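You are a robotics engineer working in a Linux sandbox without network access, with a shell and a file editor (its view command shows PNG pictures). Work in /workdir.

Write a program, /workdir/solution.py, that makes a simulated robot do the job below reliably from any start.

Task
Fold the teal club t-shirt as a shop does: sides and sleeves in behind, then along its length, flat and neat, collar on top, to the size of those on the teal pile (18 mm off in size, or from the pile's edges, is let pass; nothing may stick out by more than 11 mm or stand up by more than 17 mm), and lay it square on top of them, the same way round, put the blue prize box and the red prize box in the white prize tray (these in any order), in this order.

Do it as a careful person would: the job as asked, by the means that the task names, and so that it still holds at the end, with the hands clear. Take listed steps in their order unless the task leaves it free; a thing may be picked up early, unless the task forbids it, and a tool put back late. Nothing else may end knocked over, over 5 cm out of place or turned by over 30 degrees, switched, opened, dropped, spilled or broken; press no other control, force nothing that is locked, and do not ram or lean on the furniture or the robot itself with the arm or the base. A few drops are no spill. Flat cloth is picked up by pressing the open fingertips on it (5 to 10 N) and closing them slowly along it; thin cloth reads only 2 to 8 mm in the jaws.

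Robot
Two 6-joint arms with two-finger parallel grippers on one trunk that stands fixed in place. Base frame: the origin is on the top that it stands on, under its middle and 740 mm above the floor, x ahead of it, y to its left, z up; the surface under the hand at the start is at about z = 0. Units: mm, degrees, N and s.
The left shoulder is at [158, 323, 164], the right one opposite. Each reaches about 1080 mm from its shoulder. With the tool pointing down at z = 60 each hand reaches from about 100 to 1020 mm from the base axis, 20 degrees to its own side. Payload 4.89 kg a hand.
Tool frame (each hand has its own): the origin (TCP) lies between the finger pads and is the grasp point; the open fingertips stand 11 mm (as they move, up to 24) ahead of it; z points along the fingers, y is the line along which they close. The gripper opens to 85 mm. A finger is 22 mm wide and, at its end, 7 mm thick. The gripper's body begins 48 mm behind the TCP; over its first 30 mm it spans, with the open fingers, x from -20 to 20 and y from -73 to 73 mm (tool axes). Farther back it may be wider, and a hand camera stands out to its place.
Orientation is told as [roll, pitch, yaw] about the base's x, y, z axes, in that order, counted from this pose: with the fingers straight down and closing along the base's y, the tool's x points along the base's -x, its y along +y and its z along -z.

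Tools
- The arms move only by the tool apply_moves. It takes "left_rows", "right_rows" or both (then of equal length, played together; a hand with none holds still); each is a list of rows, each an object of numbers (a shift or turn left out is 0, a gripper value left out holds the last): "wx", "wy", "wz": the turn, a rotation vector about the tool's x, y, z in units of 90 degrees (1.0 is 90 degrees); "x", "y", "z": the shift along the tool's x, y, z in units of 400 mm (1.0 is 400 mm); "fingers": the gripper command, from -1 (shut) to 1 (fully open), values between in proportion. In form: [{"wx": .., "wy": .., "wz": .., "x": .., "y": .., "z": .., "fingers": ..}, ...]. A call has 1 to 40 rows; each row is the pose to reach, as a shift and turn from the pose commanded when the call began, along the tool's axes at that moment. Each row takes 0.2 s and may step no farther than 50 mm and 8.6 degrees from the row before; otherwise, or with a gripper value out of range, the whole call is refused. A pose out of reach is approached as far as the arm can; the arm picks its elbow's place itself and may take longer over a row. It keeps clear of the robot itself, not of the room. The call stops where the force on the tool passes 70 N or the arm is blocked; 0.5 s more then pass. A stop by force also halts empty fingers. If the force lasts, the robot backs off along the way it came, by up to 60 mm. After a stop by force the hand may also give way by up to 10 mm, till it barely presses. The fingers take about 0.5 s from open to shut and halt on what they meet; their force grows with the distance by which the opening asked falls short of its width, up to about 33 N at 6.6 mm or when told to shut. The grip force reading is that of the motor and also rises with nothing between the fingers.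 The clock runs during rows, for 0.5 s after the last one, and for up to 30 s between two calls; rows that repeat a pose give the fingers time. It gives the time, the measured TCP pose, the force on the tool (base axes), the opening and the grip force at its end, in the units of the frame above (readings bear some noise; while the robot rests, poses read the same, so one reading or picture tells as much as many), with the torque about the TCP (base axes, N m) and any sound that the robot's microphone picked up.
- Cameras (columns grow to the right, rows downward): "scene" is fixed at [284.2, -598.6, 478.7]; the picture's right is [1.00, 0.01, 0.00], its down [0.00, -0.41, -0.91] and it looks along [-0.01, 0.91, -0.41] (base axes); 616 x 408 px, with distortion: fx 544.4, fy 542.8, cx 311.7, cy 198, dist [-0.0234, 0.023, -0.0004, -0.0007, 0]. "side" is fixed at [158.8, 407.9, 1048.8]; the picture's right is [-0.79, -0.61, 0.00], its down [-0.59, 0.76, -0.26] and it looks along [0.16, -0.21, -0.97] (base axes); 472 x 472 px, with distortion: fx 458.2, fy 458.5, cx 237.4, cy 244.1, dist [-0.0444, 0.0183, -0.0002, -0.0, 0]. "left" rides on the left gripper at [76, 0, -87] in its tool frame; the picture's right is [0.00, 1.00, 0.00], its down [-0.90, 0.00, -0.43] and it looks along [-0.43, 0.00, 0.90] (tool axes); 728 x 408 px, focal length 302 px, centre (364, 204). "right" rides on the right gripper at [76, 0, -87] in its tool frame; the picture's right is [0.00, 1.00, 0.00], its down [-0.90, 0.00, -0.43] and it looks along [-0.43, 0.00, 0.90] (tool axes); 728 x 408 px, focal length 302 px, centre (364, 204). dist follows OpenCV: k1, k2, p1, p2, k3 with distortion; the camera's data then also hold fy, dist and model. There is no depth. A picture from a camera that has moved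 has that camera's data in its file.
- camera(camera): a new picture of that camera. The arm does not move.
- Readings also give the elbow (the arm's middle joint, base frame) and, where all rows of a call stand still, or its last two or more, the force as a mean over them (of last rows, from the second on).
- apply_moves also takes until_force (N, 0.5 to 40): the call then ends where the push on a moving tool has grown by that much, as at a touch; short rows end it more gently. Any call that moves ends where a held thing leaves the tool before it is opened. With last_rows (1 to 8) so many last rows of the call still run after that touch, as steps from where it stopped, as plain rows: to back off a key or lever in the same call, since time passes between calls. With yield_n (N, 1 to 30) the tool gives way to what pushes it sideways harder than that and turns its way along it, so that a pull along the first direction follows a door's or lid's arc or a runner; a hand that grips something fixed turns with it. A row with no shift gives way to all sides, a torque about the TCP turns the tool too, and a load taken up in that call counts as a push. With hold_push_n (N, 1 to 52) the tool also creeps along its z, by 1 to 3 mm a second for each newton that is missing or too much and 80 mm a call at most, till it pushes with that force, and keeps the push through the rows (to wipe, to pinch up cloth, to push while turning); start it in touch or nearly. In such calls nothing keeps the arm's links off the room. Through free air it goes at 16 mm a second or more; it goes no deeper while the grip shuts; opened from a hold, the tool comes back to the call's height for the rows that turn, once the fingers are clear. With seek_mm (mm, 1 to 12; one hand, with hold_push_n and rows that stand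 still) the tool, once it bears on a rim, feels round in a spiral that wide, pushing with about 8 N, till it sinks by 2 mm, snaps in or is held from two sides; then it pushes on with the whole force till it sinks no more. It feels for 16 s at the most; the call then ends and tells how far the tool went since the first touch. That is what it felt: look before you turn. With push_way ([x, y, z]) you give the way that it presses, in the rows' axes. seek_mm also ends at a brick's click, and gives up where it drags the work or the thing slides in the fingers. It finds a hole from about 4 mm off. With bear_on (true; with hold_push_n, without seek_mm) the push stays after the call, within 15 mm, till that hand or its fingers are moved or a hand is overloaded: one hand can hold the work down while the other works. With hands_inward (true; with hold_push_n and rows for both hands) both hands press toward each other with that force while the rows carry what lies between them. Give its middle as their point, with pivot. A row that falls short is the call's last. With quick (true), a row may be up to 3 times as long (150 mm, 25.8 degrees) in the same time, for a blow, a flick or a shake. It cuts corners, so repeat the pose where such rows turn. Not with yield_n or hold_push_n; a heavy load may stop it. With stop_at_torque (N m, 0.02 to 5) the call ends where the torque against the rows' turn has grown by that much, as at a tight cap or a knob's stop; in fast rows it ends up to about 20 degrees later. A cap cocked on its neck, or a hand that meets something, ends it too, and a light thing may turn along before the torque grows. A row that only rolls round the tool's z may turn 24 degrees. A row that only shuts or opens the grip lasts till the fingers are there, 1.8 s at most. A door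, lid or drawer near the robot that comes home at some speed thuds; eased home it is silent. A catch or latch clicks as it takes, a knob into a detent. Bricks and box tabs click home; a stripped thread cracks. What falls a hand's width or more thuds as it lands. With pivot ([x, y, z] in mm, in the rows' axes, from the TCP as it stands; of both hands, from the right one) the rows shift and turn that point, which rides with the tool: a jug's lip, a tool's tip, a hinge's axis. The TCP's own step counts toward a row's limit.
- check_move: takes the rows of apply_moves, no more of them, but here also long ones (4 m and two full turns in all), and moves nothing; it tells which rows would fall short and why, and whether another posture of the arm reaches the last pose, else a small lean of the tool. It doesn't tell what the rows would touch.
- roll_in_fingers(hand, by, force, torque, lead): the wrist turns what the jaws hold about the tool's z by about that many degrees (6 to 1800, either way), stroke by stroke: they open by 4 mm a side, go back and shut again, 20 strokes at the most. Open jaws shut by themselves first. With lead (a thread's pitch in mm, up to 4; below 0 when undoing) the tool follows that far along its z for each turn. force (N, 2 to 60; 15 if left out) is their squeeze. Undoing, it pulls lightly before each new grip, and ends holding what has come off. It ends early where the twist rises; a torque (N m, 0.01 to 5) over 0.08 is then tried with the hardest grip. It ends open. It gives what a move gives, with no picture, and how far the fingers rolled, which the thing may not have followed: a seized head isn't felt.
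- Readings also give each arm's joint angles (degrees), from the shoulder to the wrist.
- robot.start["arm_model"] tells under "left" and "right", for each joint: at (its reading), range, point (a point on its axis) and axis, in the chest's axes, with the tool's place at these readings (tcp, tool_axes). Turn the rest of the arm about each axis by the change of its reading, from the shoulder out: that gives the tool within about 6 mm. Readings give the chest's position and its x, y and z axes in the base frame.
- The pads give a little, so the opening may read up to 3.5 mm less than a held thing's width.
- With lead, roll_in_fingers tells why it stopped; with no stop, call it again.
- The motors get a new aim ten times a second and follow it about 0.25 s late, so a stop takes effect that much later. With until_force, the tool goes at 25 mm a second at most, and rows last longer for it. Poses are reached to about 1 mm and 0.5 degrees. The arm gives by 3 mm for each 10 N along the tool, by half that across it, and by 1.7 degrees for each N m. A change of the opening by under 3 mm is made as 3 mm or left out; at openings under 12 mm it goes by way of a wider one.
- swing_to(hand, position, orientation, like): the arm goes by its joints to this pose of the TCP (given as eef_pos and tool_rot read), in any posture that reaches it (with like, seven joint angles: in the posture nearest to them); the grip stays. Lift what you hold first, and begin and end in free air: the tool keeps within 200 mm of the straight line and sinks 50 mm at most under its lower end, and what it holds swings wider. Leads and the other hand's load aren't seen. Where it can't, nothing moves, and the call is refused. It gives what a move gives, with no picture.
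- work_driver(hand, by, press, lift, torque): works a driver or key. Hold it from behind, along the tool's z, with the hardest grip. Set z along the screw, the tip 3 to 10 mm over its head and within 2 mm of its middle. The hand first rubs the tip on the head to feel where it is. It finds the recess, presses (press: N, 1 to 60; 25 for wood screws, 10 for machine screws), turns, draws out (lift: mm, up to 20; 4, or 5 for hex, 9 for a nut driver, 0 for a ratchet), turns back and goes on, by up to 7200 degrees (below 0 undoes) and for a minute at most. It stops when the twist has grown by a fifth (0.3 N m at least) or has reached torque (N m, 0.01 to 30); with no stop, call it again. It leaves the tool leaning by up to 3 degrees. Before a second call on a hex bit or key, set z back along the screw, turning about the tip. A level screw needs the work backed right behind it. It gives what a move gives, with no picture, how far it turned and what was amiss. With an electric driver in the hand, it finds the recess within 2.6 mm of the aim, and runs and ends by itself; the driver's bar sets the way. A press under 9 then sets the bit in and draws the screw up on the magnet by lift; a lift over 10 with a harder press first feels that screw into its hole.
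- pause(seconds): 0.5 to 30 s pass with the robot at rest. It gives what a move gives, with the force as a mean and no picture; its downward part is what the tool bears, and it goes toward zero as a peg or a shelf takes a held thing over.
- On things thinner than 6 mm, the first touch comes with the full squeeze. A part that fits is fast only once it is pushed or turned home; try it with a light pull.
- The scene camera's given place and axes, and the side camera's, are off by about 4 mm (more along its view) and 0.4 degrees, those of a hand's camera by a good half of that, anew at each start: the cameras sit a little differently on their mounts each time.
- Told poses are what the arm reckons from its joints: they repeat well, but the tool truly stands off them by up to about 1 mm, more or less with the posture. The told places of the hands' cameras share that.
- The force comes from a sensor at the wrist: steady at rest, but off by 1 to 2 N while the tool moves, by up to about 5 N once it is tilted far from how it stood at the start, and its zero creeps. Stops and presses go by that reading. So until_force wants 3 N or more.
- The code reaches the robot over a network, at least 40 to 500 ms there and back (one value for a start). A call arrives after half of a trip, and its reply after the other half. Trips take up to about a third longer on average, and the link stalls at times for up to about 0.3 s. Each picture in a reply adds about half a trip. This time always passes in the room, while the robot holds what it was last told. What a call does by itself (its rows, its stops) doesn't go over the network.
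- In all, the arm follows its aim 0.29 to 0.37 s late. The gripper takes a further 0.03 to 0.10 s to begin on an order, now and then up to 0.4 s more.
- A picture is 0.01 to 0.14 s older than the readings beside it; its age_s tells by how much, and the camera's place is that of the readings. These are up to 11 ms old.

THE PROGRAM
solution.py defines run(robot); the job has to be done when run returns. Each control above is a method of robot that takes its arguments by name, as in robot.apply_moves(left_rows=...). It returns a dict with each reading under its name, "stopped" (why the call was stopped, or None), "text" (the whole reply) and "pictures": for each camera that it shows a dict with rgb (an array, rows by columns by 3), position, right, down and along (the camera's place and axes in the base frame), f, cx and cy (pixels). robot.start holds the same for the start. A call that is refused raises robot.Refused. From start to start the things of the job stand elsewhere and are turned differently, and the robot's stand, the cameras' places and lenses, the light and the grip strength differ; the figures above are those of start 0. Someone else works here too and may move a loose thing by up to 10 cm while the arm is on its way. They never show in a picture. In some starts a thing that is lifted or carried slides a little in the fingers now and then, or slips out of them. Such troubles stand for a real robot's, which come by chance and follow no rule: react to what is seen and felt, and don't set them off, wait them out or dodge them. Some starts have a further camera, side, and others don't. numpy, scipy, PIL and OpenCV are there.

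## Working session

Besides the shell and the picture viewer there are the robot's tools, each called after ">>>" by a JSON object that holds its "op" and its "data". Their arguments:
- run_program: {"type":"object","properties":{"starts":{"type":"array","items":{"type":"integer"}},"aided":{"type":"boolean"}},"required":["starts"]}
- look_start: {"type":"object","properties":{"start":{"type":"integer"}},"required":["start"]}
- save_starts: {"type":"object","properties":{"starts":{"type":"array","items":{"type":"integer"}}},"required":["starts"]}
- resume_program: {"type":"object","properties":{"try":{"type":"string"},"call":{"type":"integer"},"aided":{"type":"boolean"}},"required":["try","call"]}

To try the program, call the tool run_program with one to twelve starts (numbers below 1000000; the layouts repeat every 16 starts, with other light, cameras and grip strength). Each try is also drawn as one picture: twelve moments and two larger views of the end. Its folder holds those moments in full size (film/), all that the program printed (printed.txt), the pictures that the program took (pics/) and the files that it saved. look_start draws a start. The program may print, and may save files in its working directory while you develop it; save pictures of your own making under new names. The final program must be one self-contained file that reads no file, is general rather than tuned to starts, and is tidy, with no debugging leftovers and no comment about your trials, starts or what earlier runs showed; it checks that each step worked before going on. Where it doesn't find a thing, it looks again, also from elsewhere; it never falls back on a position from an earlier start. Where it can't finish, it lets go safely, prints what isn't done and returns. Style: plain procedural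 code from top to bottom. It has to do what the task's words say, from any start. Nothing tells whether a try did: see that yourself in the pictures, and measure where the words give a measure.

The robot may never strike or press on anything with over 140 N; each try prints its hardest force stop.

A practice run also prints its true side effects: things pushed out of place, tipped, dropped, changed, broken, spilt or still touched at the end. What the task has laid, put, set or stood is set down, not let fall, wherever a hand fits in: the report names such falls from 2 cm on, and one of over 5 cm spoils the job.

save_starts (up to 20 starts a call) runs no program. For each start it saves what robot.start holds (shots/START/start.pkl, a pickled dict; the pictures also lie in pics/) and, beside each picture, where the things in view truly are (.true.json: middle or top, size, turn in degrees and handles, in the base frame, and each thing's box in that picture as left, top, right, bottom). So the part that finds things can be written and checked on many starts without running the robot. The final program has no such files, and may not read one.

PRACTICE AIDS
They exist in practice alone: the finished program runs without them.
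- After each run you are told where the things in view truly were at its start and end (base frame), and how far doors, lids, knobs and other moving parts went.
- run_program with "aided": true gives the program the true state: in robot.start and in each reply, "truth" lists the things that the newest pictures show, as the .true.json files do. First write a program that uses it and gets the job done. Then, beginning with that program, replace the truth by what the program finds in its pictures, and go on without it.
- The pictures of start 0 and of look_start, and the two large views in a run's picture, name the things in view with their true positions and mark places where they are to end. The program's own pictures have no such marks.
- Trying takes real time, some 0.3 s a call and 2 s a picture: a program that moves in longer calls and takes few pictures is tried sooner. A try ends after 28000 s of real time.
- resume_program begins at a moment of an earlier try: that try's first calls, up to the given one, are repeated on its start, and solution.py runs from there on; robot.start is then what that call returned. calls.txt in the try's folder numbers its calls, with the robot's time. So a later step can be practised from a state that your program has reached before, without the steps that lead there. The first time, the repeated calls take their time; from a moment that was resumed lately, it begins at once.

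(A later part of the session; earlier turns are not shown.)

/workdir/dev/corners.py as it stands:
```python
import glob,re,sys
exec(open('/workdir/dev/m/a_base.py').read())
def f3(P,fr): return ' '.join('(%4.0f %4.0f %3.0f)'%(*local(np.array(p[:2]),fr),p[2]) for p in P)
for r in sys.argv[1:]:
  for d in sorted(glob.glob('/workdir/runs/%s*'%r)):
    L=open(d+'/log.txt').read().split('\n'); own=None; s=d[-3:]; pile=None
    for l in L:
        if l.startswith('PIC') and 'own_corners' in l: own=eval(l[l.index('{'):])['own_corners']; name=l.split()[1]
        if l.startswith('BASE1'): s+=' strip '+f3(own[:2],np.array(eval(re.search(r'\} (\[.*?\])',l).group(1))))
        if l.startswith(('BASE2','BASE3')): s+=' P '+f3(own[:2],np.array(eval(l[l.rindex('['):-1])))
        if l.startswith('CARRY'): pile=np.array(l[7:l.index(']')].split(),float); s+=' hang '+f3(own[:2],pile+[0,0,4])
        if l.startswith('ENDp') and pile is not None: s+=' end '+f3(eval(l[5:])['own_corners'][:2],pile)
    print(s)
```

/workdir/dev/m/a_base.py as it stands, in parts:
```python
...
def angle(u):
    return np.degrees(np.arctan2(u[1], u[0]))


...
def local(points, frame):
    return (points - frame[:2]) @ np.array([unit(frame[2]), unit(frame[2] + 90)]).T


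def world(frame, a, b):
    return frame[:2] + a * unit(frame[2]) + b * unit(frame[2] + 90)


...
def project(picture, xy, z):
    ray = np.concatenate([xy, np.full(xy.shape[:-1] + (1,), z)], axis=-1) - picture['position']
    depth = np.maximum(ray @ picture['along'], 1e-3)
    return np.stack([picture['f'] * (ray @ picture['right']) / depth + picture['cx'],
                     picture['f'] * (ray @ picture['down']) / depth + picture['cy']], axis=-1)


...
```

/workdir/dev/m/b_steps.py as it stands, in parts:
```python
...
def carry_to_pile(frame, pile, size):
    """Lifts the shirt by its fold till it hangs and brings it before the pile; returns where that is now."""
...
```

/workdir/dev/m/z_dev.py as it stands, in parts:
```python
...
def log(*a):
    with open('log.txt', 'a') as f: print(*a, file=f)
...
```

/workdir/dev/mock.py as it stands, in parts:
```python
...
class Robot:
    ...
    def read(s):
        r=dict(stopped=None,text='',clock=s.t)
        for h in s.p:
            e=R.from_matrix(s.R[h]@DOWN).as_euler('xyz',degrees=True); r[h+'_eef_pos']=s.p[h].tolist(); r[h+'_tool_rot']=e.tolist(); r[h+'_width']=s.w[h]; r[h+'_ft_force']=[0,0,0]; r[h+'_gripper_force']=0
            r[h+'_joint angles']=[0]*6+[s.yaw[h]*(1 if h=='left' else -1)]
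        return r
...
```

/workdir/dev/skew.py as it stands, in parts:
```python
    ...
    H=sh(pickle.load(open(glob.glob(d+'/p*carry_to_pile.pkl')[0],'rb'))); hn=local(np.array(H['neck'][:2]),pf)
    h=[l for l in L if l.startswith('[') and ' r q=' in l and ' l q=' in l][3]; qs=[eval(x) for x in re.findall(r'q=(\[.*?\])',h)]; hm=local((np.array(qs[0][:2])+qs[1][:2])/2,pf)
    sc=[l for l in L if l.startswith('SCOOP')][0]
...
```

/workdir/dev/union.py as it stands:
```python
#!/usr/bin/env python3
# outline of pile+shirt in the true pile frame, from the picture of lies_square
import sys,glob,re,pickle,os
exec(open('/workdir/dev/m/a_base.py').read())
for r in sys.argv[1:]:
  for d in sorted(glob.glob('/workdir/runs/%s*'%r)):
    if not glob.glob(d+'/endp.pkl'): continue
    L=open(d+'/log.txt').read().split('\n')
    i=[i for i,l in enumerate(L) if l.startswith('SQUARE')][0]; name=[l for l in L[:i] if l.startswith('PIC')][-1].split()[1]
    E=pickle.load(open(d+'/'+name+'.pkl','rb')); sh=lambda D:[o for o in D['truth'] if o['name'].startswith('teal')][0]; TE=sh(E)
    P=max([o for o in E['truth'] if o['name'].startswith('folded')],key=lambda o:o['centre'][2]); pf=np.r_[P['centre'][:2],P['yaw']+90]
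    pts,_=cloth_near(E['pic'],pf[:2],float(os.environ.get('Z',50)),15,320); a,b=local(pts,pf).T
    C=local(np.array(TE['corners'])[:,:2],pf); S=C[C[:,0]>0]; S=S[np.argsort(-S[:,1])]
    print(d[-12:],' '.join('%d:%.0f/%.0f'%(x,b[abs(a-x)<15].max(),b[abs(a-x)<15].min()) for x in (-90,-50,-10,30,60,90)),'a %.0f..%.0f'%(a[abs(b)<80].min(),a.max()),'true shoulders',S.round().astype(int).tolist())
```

```bash
cd /workdir; for d in runs/036*; do echo "$d $(grep -E '^(PINCH|TIGHT0|HEMW)' $d/log.txt | tr '\n' ' ' | sed 's/PINCH/P/g; s/TIGHT0/T/g')"; done; python3 dev/union.py 036; for d in runs/036*; do echo "${d: -3} $(grep -h PACKET $d/log.txt | sed 's/.*\]//' | awk '{printf "%.0f x %.0f | ", $1,$2}')"; done; python3 dev/corners.py 036;  END=endp N="e1p" C=3 python3 dev/endv.py 036 >/dev/null
```

```text
runs/036_start200 T [3.1] 4.6 P 24 True [2.5] 15.6 T [4.] 25.2 P 24 True [4.] 25.2 T [3.7] 6.3 P 24 True [3.7] 6.3 HEMW 191.77804485529694 P 24 False [23.9] 0.1 T [3.7] 24.1 P 22 True [3.7] 24.1 T [7.8] 22.3 
runs/036_start201 T [4.] 10.2 P 24 True [4.] 10.2 T [4.4] 11.2 P 24 True [4.4] 11.2 T [3.6] 39.6 P 24 True [3.6] 39.6 HEMW 188.2548439312336 P 24 False [24.] 0.1 T [4.] 11.7 P 22 True [4.] 11.7 T [5.2] 39.9 
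runs/036_start202 T [2.8] 4.6 P 24 True [2.] 14.4 T [4.] 20.9 P 24 True [4.] 20.9 T [3.6] 6.6 P 24 True [3.6] 6.6 HEMW 199.96798156116378 P 24 False [23.6] 0.0 T [3.2] 3.2 P 22 True [2.4] 20.5 T [8.8] 20.9 
runs/036_start203 T [3.2] 6.5 P 24 True [3.2] 6.5 P 24 False [23.6] 0.0 T [3.2] 6.2 P 22 True [3.2] 6.2 T [3.2] 7.1 P 24 True [3.2] 7.1 HEMW 193.88199592965339 T [4.] 3.8 P 24 True [2.] 18.7 T [8.] 30.9 
runs/036_start204 T [4.] 6.1 P 24 True [4.] 6.1 T [4.] 7.9 P 24 True [4.] 7.9 T [4.3] 8.6 P 24 True [4.3] 8.6 HEMW 194.75214264358186 T [4.3] 25.7 P 24 True [4.3] 25.7 T [7.2] 22.3 
runs/036_start205 T [3.1] 5.3 P 24 True [2.4] 23.9 T [4.] 24.1 P 24 True [4.] 24.1 T [3.6] 7.2 P 24 True [3.6] 7.2 HEMW 192.06615582816704 T [4.3] 23.8 P 24 True [4.3] 23.8 T [7.9] 21.4 
runs/036_start206 T [2.9] 5.4 P 24 True [2.2] 26.0 T [4.] 5.8 P 24 True [3.2] 30.2 T [3.6] 38.9 P 24 True [3.6] 38.9 HEMW 182.8567700875928 T [4.] 10.3 P 24 True [4.] 10.3 T [7.6] 17.9 
runs/036_start207 T [1.9] 10.0 P 24 True [1.9] 10.0 P 24 False [23.7] 0.1 T [4.1] 10.9 P 22 True [4.1] 10.9 T [2.2] 6.3 P 24 True [2.2] 6.3 HEMW 207.041549002724 T [3.7] 13.3 P 24 True [3.7] 13.3 T [6.3] 23.4 
runs/036_start208 T [4.8] 4.5 P 24 True [3.6] 24.1 T [4.8] 6.6 P 24 True [4.8] 6.6 T [4.1] 23.6 P 24 True [4.1] 23.6 HEMW 188.52843266455397 T [4.1] 23.8 P 24 True [4.1] 23.8 T [7.1] 15.8 
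runs/036_start209 T [2.9] 3.9 P 24 True [2.3] 11.7 T [4.3] 21.8 P 24 True [4.3] 21.8 T [4.3] 2.7 P 24 True [2.3] 9.0 HEMW 209.03212662007195 T [5.2] 5.4 P 24 True [4.3] 21.8 T [7.9] 20.9 
runs/036_start210 T [3.9] 9.5 P 24 True [3.9] 9.5 T [3.9] 11.3 P 24 True [3.9] 11.3 T [4.3] 8.8 P 24 True [4.3] 8.8 HEMW 192.4754408730438 P 24 False [24.2] 0.1 T [3.1] 10.3 P 22 True [3.1] 10.3 T [6.2] 23.3 
runs/036_start211 T [3.1] 3.4 P 24 True [2.3] 27.5 T [3.6] 27.7 P 24 True [3.6] 27.7 T [3.6] 6.8 P 24 True [3.6] 6.8 HEMW 193.6320261543122 P 24 False [23.9] 0.0 T [3.6] 8.3 P 22 True [3.6] 8.3 T [6.7] 19.5 
036_start200 -90:98/-113 -50:106/-118 -10:113/-121 30:119/-124 60:121/-124 90:118/-120 a -132..132 true shoulders [[106, 102], [112, -120]]
036_start201 -90:99/-103 -50:99/-107 -10:101/-113 30:101/-116 60:100/-117 90:98/-113 a -133..133 true shoulders [[120, 100], [118, -107]]
036_start202 -90:98/-107 -50:97/-110 -10:98/-114 30:102/-119 60:103/-121 90:103/-120 a -130..124 true shoulders [[104, 102], [111, -119]]
036_start203 -90:104/-107 -50:104/-107 -10:104/-111 30:107/-113 60:108/-115 90:108/-112 a -130..134 true shoulders [[117, 97], [108, -105]]
036_start204 -90:99/-109 -50:101/-109 -10:102/-107 30:102/-106 60:102/-109 90:100/-109 a -126..134 true shoulders [[121, 94], [115, -110]]
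036_start205 -90:106/-107 -50:108/-107 -10:110/-107 30:114/-108 60:117/-108 90:118/-107 a -131..128 true shoulders [[104, 118], [114, -106]]
036_start206 -90:105/-102 -50:106/-104 -10:107/-106 30:108/-106 60:109/-106 90:109/-106 a -126..131 true shoulders [[107, 107], [112, -101]]
036_start207 -90:112/-108 -50:111/-112 -10:114/-118 30:118/-126 60:121/-128 90:125/-127 a -133..128 true shoulders [[108, 123], [93, -125]]
036_start208 -90:106/-106 -50:105/-107 -10:105/-110 30:107/-114 60:107/-114 90:106/-112 a -133..131 true shoulders [[115, 100], [114, -108]]
036_start209 -90:103/-111 -50:111/-112 -10:118/-114 30:127/-117 60:128/-117 90:118/-114 a -135..131 true shoulders [[109, 93], [110, -111]]
036_start210 -90:102/-105 -50:101/-108 -10:100/-110 30:99/-109 60:102/-111 90:106/-110 a -133..132 true shoulders [[118, 91], [112, -112]]
036_start211 -90:97/-108 -50:97/-108 -10:97/-109 30:98/-111 60:98/-112 90:96/-111 a -130..125 true shoulders [[103, 91], [108, -105]]
200 237 x 201 | 246 x 203 | 
201 237 x 196 | 245 x 196 | 
202 229 x 198 | 242 x 198 | 
203 234 x 196 | 242 x 195 | 
204 241 x 200 | 251 x 201 | 
205 231 x 204 | 242 x 204 | 
206 226 x 197 | 238 x 196 | 
207 233 x 194 | 239 x 195 | 244 x 196 | 
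208 239 x 203 | 248 x 203 | 
209 239 x 204 | 248 x 210 | 
210 233 x 200 | 249 x 201 | 
211 228 x 202 | 239 x 199 | 
200 strip (  11  -34  11) (   9   13  15) P ( 155  -18  56) ( 150   22  61) P ( 164  -30  42) ( 145    3  65) hang ( 310   83 110) ( 337  -75 103) end ( 192  124  17) ( 202  -67  46)
201 strip (  10  -10  14) (   7   29  16) P ( 157   -4  60) ( 159   17  57) P ( 152  -11  60) ( 149   13  57) hang ( 333   14 112) ( 328  -92 108) end ( 201   42  45) ( 193  -87  46)
202 strip (   9  -36  13) (  10   -2  15) P ( 149  -16  62) ( 156   19  71) P ( 147  -20  55) ( 157   13  70) hang ( 335   49  91) ( 332  -73  91) end ( 228   69  54) ( 217  -73  46)
203 strip (  11  -18  14) (   9   25  15) P ( 145  -12  64) ( 149   26  62) P ( 149  -14  68) ( 142   49  49) hang ( 336   57  99) ( 332  -80 107) end ( 216   86  46) ( 204  -60  48)
204 strip (   3  -20  18) (   7   13  18) P ( 154    0  62) ( 156   16  62) P ( 164   -7  60) ( 154   13  64) hang ( 335   14 109) ( 326  -78 109) end ( 204   37  48) ( 176  -69  43)
205 strip (   6  -27  12) (  11   17  16) P ( 135  -11  64) ( 148   21  68) P ( 146  -31  67) ( 145   12  70) hang ( 334   67  85) ( 337  -61 106) end ( 233   93  48) ( 207  -46  50)
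206 strip (   6  -33  13) (  11   -1  19) P ( 146  -14  53) ( 163   21  64) P ( 171  -24  28) ( 168   19  63) hang ( 344   25 101) ( 336  -56 102) end ( 224   44  49) ( 212  -47  50)
207 strip (  10  -28  12) (   3   27  12) P ( 115  -12  64) ( 115   28  63) P ( 143  -41  49) ( 121   54  39) hang ( 318   81  97) ( 328 -108 117) end ( 220  125  37) ( 189  -93  48)
208 strip (  10  -16  17) (   7   16  18) P ( 158    1  60) ( 157   25  60) P ( 176  -18  58) ( 160    2  59) hang ( 339   60  96) ( 334  -84 105) end ( 216   84  46) ( 196  -70  45)
209 strip (   7  -44  13) (   5   15  15) P ( 145  -13  47) ( 147   41  50) P ( 154  -39  52) ( 122   25  37) hang ( 325   90 109) ( 324  -76  99) end ( 197  116  31) ( 200  -79  48)
210 strip (  11  -14  15) (   8   16  18) P ( 157   -4  61) ( 157   21  61) P ( 162  -17  61) ( 149   12  60) hang ( 332   54  97) ( 330  -71 106) end ( 218   82  45) ( 198  -66  49)
211 strip (  15  -16  17) (   8   29  15) P ( 152    1  56) ( 146   26  56) P ( 162   -5  59) ( 152   23  55) hang ( 334   28 105) ( 326  -75 103) end ( 212   49  51) ( 209  -73  47)
```

View /workdir/v/t.png

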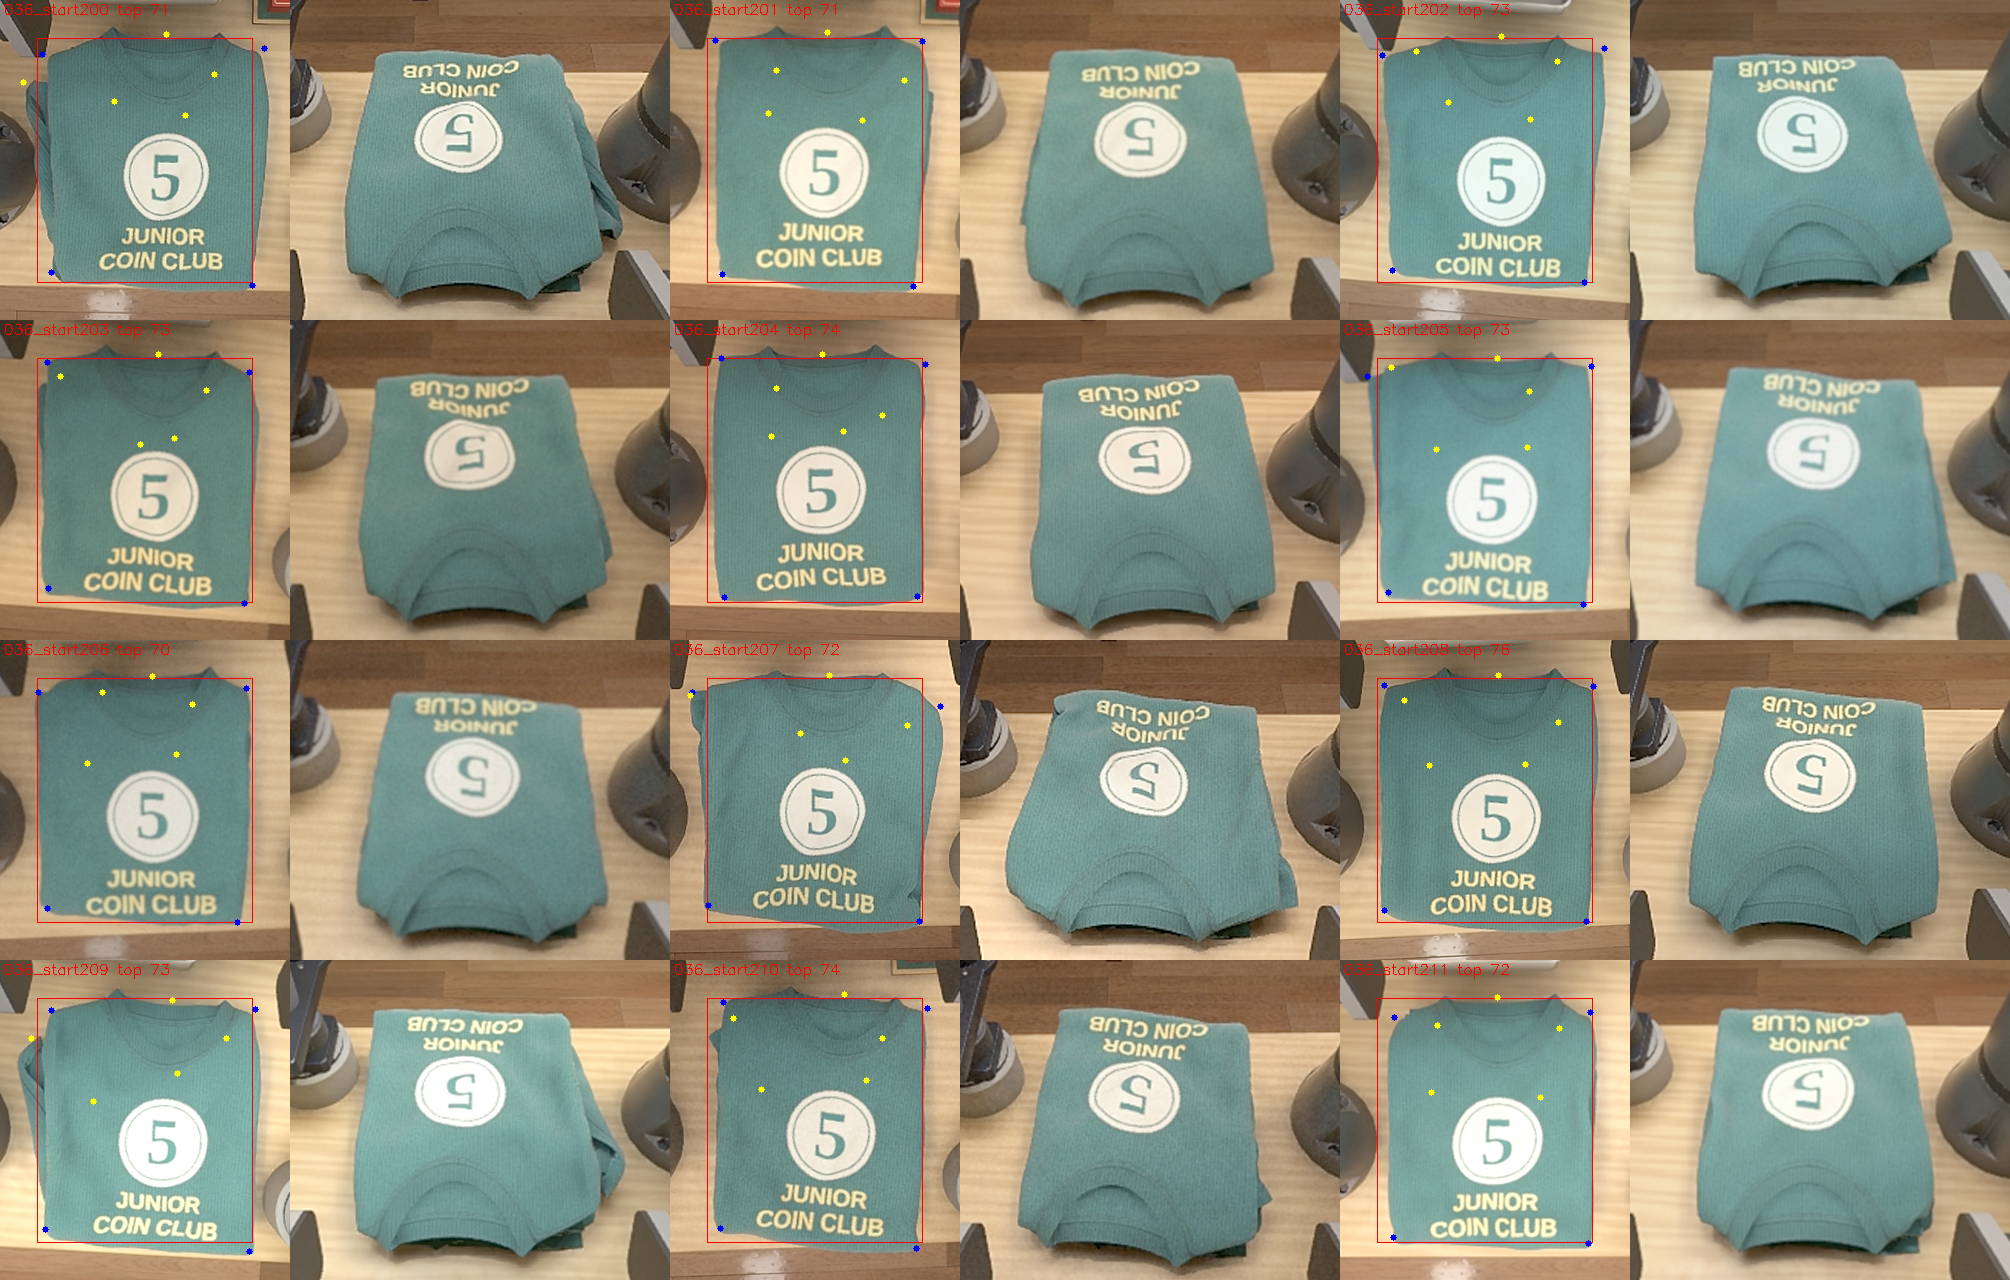

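```bash
cd /workdir; python3 - <<'E'
import glob,cv2,numpy as np
rows=[]
for d in ('200','207','209','206'):
    D='/workdir/runs/036_start%s/'%d
    fs=[D+'hangleft.png']+glob.glob(D+'p*carry_to_pile.png')+[sorted(glob.glob(D+'p*_overview.png'))[-1]]
    ims=[]
    for f in fs:
        im=cv2.imread(f); im=(255*(im/255.)**0.6).astype('u1'); im=cv2.resize(im,None,fx=0.9,fy=0.9,interpolation=cv2.INTER_AREA)
        cv2.putText(im,d+' '+f.split('/')[-1][:8],(3,14),0,0.5,(0,0,255),1); ims.append(im)
    rows.append(np.hstack(ims))
cv2.imwrite('/workdir/v/t.png',np.vstack(rows))
E
ls runs/036_start200/film; grep -n -A22 '^BASE3' runs/036_start200/log.txt | cut -c1-260
```

```text
00_0s.png
01_17s.png
02_43s.png
03_70s.png
04_89s.png
05_115s.png
06_149s.png
07_178s.png
08_214s.png
09_253s.png
10_320s.png
11_359s.png
111:BASE3 90 {'left': [1.965250520537233, 1.9764111854439954], 'right': [-0.41500165952219015, 1.0836183539050828]} [197.713845593774, 649.8472334393255, -2.429983833261722] [436.2909844692212, 641.7382351916922] [[-33.89660593159434, 213.4349373734093, 0.4420
112-[91] t=201.2 real=2238 l q=[621.4, 357.2, 203.5, -140.6, -5.8, 1.9] F=[0.4, 0.2, 1.1] w=50.5 g=0.0 
113-[92] t=204.3 real=2242 r q=[533.6, 279.0, 210.8, 39.3, -9.1, 15.6] F=[0.3, 0.6, -0.1] w=49.9 g=0.0 
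114-[93] t=206.1 real=2250 l q=[622.2, 357.5, 35.0, -140.5, -5.5, 1.9] F=[0.2, 0.1, 1.3] w=50.5 g=0.0 r q=[534.8, 278.2, 41.1, 39.5, -9.0, 16.3] F=[0.6, 0.4, 0.2] w=49.9 g=0.1 
115-[94] t=209.3 real=2304 l q=[621.9, 357.8, 31.1, -140.5, -5.2, 2.1] F=[0.7, 0.5, 8.4] w=6.8 g=20.1 r q=[532.6, 284.5, 30.8, 39.6, -9.0, 16.8] F=[-0.5, 1.9, 10.3] w=8.4 g=23.9 
116-[95] t=211.2 real=2339 l q=[606.6, 367.9, 141.1, -140.5, -5.1, 1.8] F=[0.6, -0.2, 0.1] w=6.5 g=19.5 r q=[517.9, 287.8, 137.2, 39.4, -9.1, 15.9] F=[0.2, 0.9, -0.4] w=7.1 g=20.6 
117-SCOOP [6.5 7.1]
118-[96] t=213.5 real=2376 l q=[591.6, 316.2, 318.4, -140.5, -5.3, 1.9] F=[0.6, -0.2, 0.4] w=6.5 g=19.8 r q=[502.7, 236.5, 317.9, 39.4, -9.0, 16.0] F=[0.7, 0.6, -0.8] w=7.1 g=20.7 
119-[97] t=217.4 real=2437 l q=[312.7, 275.9, 329.2, -89.8, -0.2, -2.6] F=[1.0, 0.1, 0.1] w=6.5 g=19.1 r q=[313.8, 157.6, 328.2, 90.2, -0.0, 3.2] F=[0.4, 0.4, 0.0] w=7.1 g=20.1 
120-PIC p24_carry_to_pile [98] {'centre': [312.0, 214.0, 208.0], 'top_z': 329.0, 'own_corners': [[269.0, 320.0, 110.0], [308.0, 165.0, 103.0], [305.0, 258.0, 142.0], [323.0, 180.0, 160.0]]}
121-CARRY [-33.89660593 213.43493737   0.44204281] [6.5 7.1]
122-[100] t=223.8 real=2562 l q=[-23.5, 264.1, 79.7, -89.1, 27.1, 9.0] F=[0.7, -0.1, -0.2] w=6.5 g=19.5 r q=[-0.4, 152.4, 80.7, 90.8, -28.7, 1.1] F=[2.0, 1.6, 3.2] w=7.1 g=20.0 
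123-PIC p25_<lambda> [101] {'centre': [74.0, 208.0, 53.0], 'top_z': 82.0, 'own_corners': [[157.0, 338.0, 17.0], [169.0, 149.0, 46.0], [139.0, 248.0, 47.0], [128.0, 177.0, 61.0]]}
124-[102] t=226.2 real=2624 l q=[-23.6, 264.1, 79.7, -89.1, 27.0, 9.0] F=[-0.2, 0.2, -1.3] w=30.4 g=0.1 r q=[-0.3, 152.8, 80.5, 90.8, -28.9, 1.1] F=[-1.3, 0.9, 1.0] w=30.1 g=0.0 
125-[103] t=227.8 real=2651 l q=[-42.0, 264.0, 149.2, -89.1, 26.9, 9.0] F=[-0.2, 0.1, -1.4] w=30.4 g=0.0 r q=[-18.7, 150.9, 149.6, 90.7, -28.8, 1.2] F=[0.0, 0.7, -0.9] w=30.1 g=0.0 
126-TOP released (81.0, [73.0, 208.0, 52.0])
127-[106] t=229.9 real=2675 l q=[-38.1, 289.7, 123.3, -89.8, 27.1, 9.4] F=[-0.3, 0.0, -1.2] w=0.0 g=18.2 r q=[-15.2, 129.2, 122.7, 90.3, -28.9, 1.4] F=[0.3, 0.9, -0.1] w=0.0 g=19.1 
128-[107] t=232.3 real=2707 l q=[-38.3, 289.9, 73.3, -89.8, 27.1, 9.4] F=[-0.4, -0.2, -0.4] w=0.0 g=18.0 r q=[-14.3, 129.1, 73.2, 90.3, -28.9, 1.4] F=[-0.6, 0.9, 1.1] w=0.0 g=18.9 
129-[108] t=233.8 real=2730 l q=[-41.6, 264.1, 148.9, -88.8, 26.7, 9.1] F=[0.0, -0.2, -1.6] w=0.0 g=18.2 r q=[-18.6, 150.7, 149.6, 90.8, -28.8, 1.1] F=[0.1, 1.1, -0.8] w=0.0 g=18.8 
130-[109] t=237.0 real=2774 l q=[305.0, 272.7, 329.7, -89.7, -0.2, -3.3] F=[0.5, 0.0, 0.0] w=0.0 g=17.9 r q=[306.6, 155.6, 327.6, 90.8, -0.2, 3.2] F=[0.3, 0.3, -0.1] w=0.0 g=19.8 
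131-[110] t=240.2 real=2821 r q=[398.1, -60.6, 301.2, -0.1, 0.0, 0.0] F=[0.2, 0.0, 0.3] w=85.2 g=0.0 
132-[111] t=247.0 real=2918 l q=[101.7, 900.1, 322.9, 0.0, 0.0, 0.4] F=[0.5, -0.1, 0.3] w=85.2 g=0.0 
133-BASE4 111 {'left': [1.965250520537233, 1.9764111854439954], 'right': [-0.41500165952219015, 1.0836183539050828]} [197.713845593774, 649.8472334393255, -2.429983833261722] [436.2909844692212, 641.7382351916922] [[-33.89660593159434, 213.4349373734093, 0.442
```

View /workdir/v/t.png

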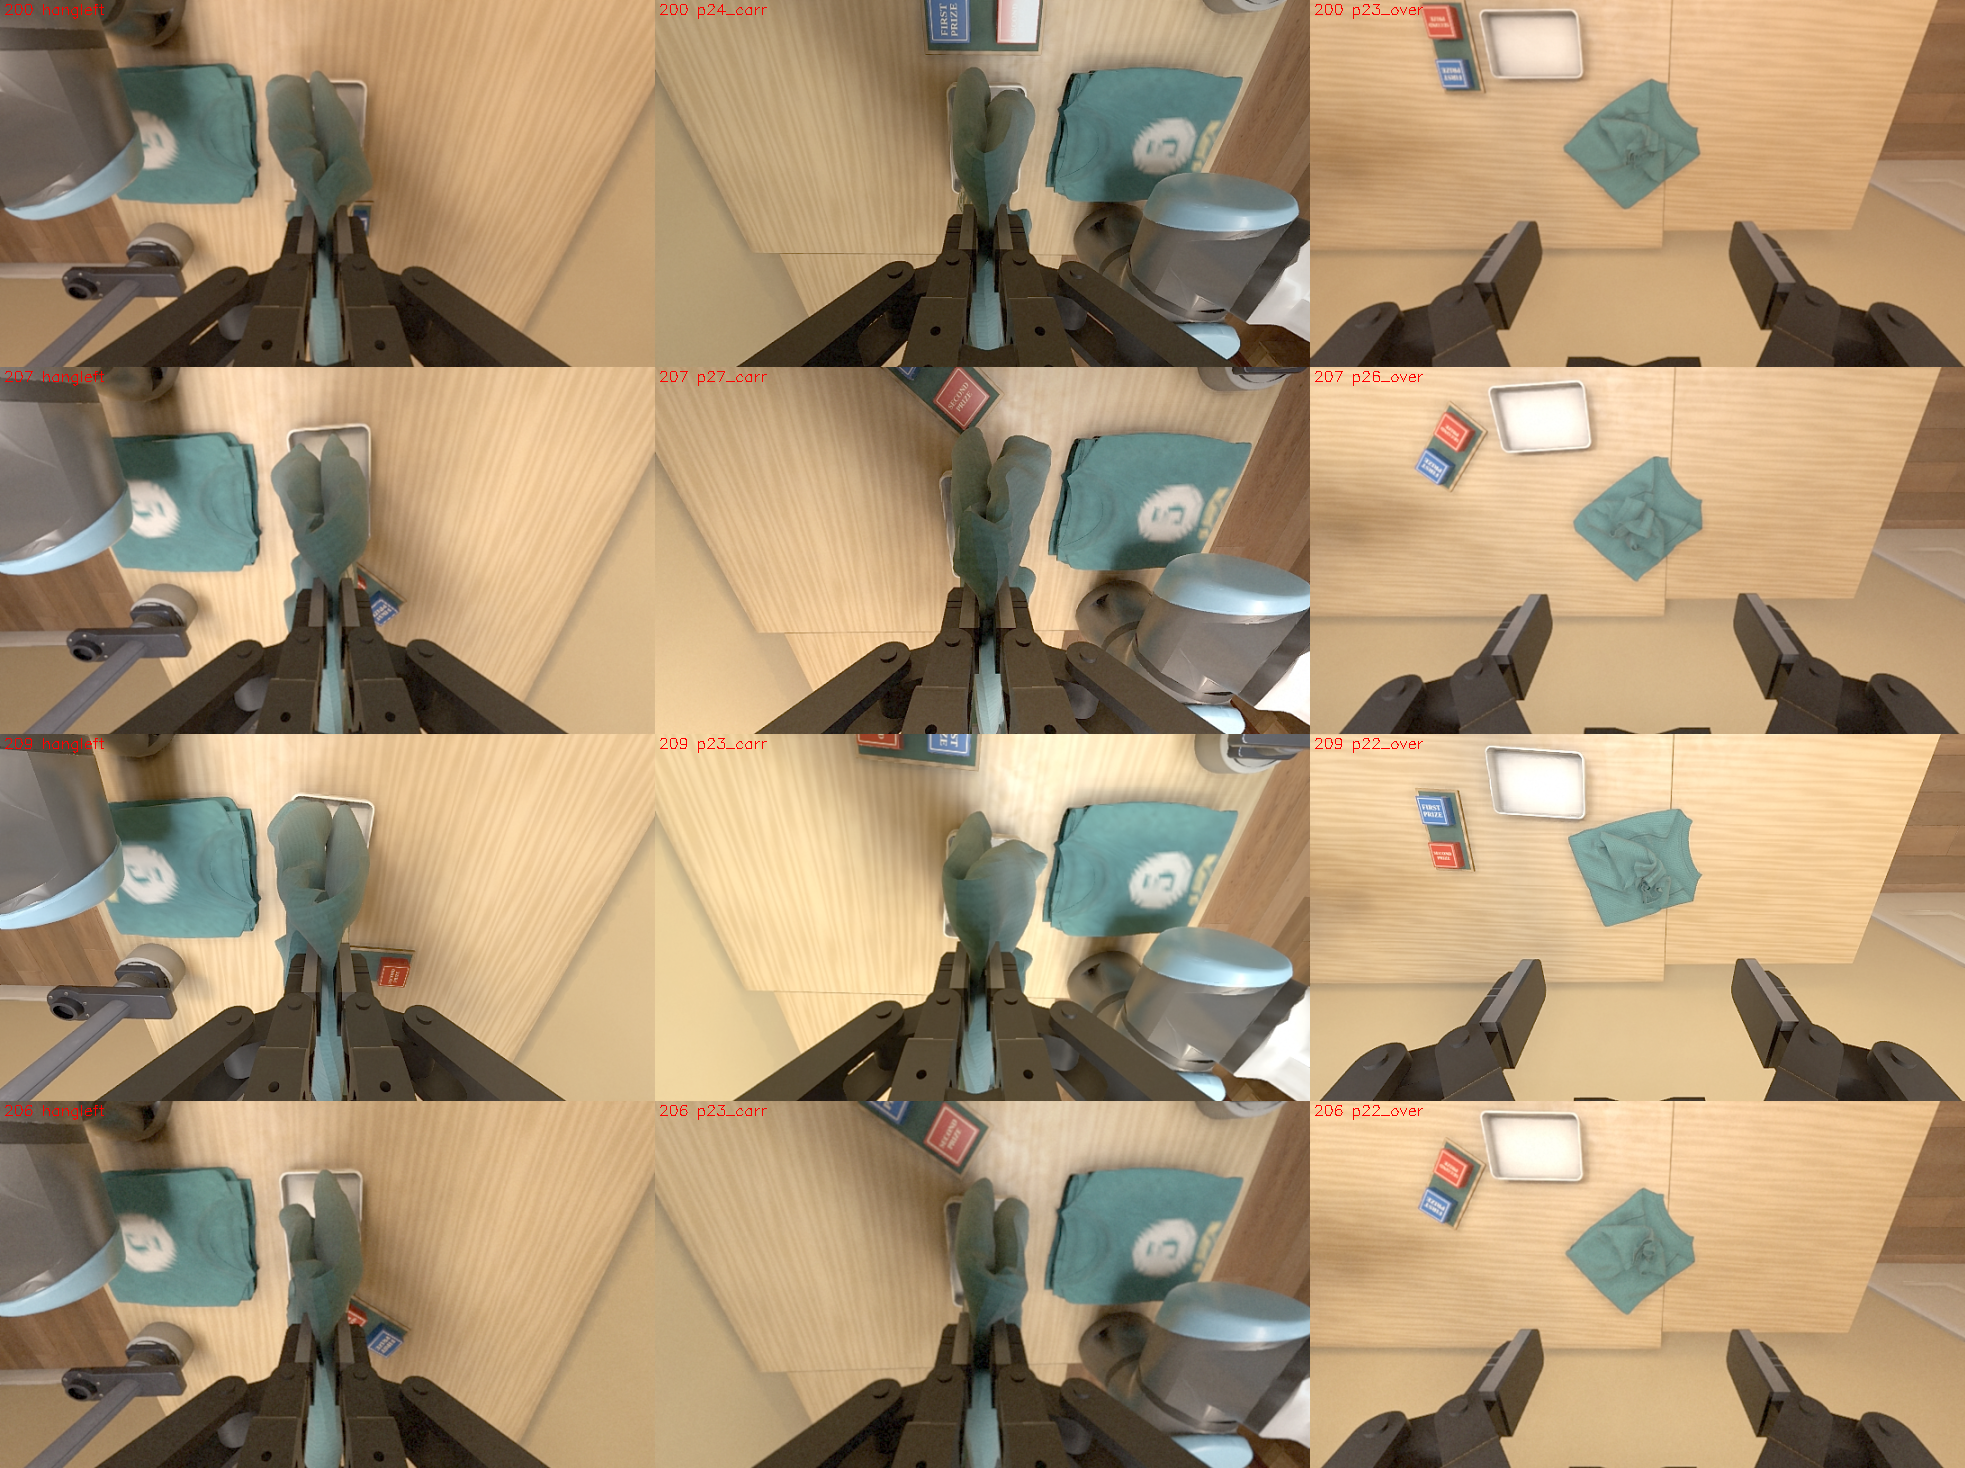

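```bash
cd /workdir; cat > dev/strips.py <<'E'
#!/usr/bin/env python3
# strips.py RUN [tag]: the strips, enlarged, sorted by where the +b hem corner hangs
import sys,glob,re,pickle,os
exec(open('/workdir/dev/m/a_base.py').read())
out=[]
for r in sys.argv[1:]:
  for d in sorted(glob.glob('/workdir/runs/%s*'%r)):
    L=open(d+'/log.txt').read().split('\n')
    if not any(l.startswith('CARRY') for l in L): continue
    i=[i for i,l in enumerate(L) if l.startswith('BASE1')][0]; name=[l for l in L[:i] if l.startswith('PIC')][-1].split()[1]
    fr=np.array(eval(re.search(r'\} (\[.*?\])',L[i]).group(1))); pic=pickle.load(open(d+'/'+name+'.pkl','rb'))['pic']
    j=[i for i,l in enumerate(L) if l.startswith('CARRY')][0]; own=np.array(eval(L[j-1][L[j-1].index('{'):])['own_corners'])
    qs=np.array([eval(x) for x in re.findall(r'q=(\[.*?\])',L[j-2])]); hf=np.r_[qs[:,:2].mean(0),angle(qs[0,:2]-qs[1,:2])-90]; h=local(own[:2,:2],hf)
    s=1.4; A,B=np.meshgrid(np.arange(505,-15,-1/s),np.arange(118,-118,-1/s),indexing='ij')
    im=cv2.remap(pic['rgb'][:,:,::-1],project(pic,world(fr,A[...,None],B[...,None]),8).astype('f4'),None,cv2.INTER_CUBIC)
    g=im[...,1].astype('f4'); m=np.median(g[:,80:-80]); g=np.clip(128+(g/m-1)*420,0,255).astype('u1'); im=cv2.cvtColor(g,cv2.COLOR_GRAY2BGR)
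    for b in (58,0,-58): cv2.circle(im,(int((118-b)*s),int((505-245)*s)),2,(0,0,255),-1)
    cv2.putText(im,'%s %.0f/%.0f'%(d[-3:],h[0,1],h[1,1]),(3,16),0,0.6,(0,0,255),2); out.append((h[0,1],im))
out=[im for _,im in sorted(out,key=lambda o:-o[0])]; out+=[0*out[0]]*(-len(out)%6)
cv2.imwrite('/workdir/v/t.png',np.vstack([np.hstack(out[i:i+6]) for i in range(0,len(out),6)]))
E
python3 dev/strips.py 036
```

```text
(no output)
```

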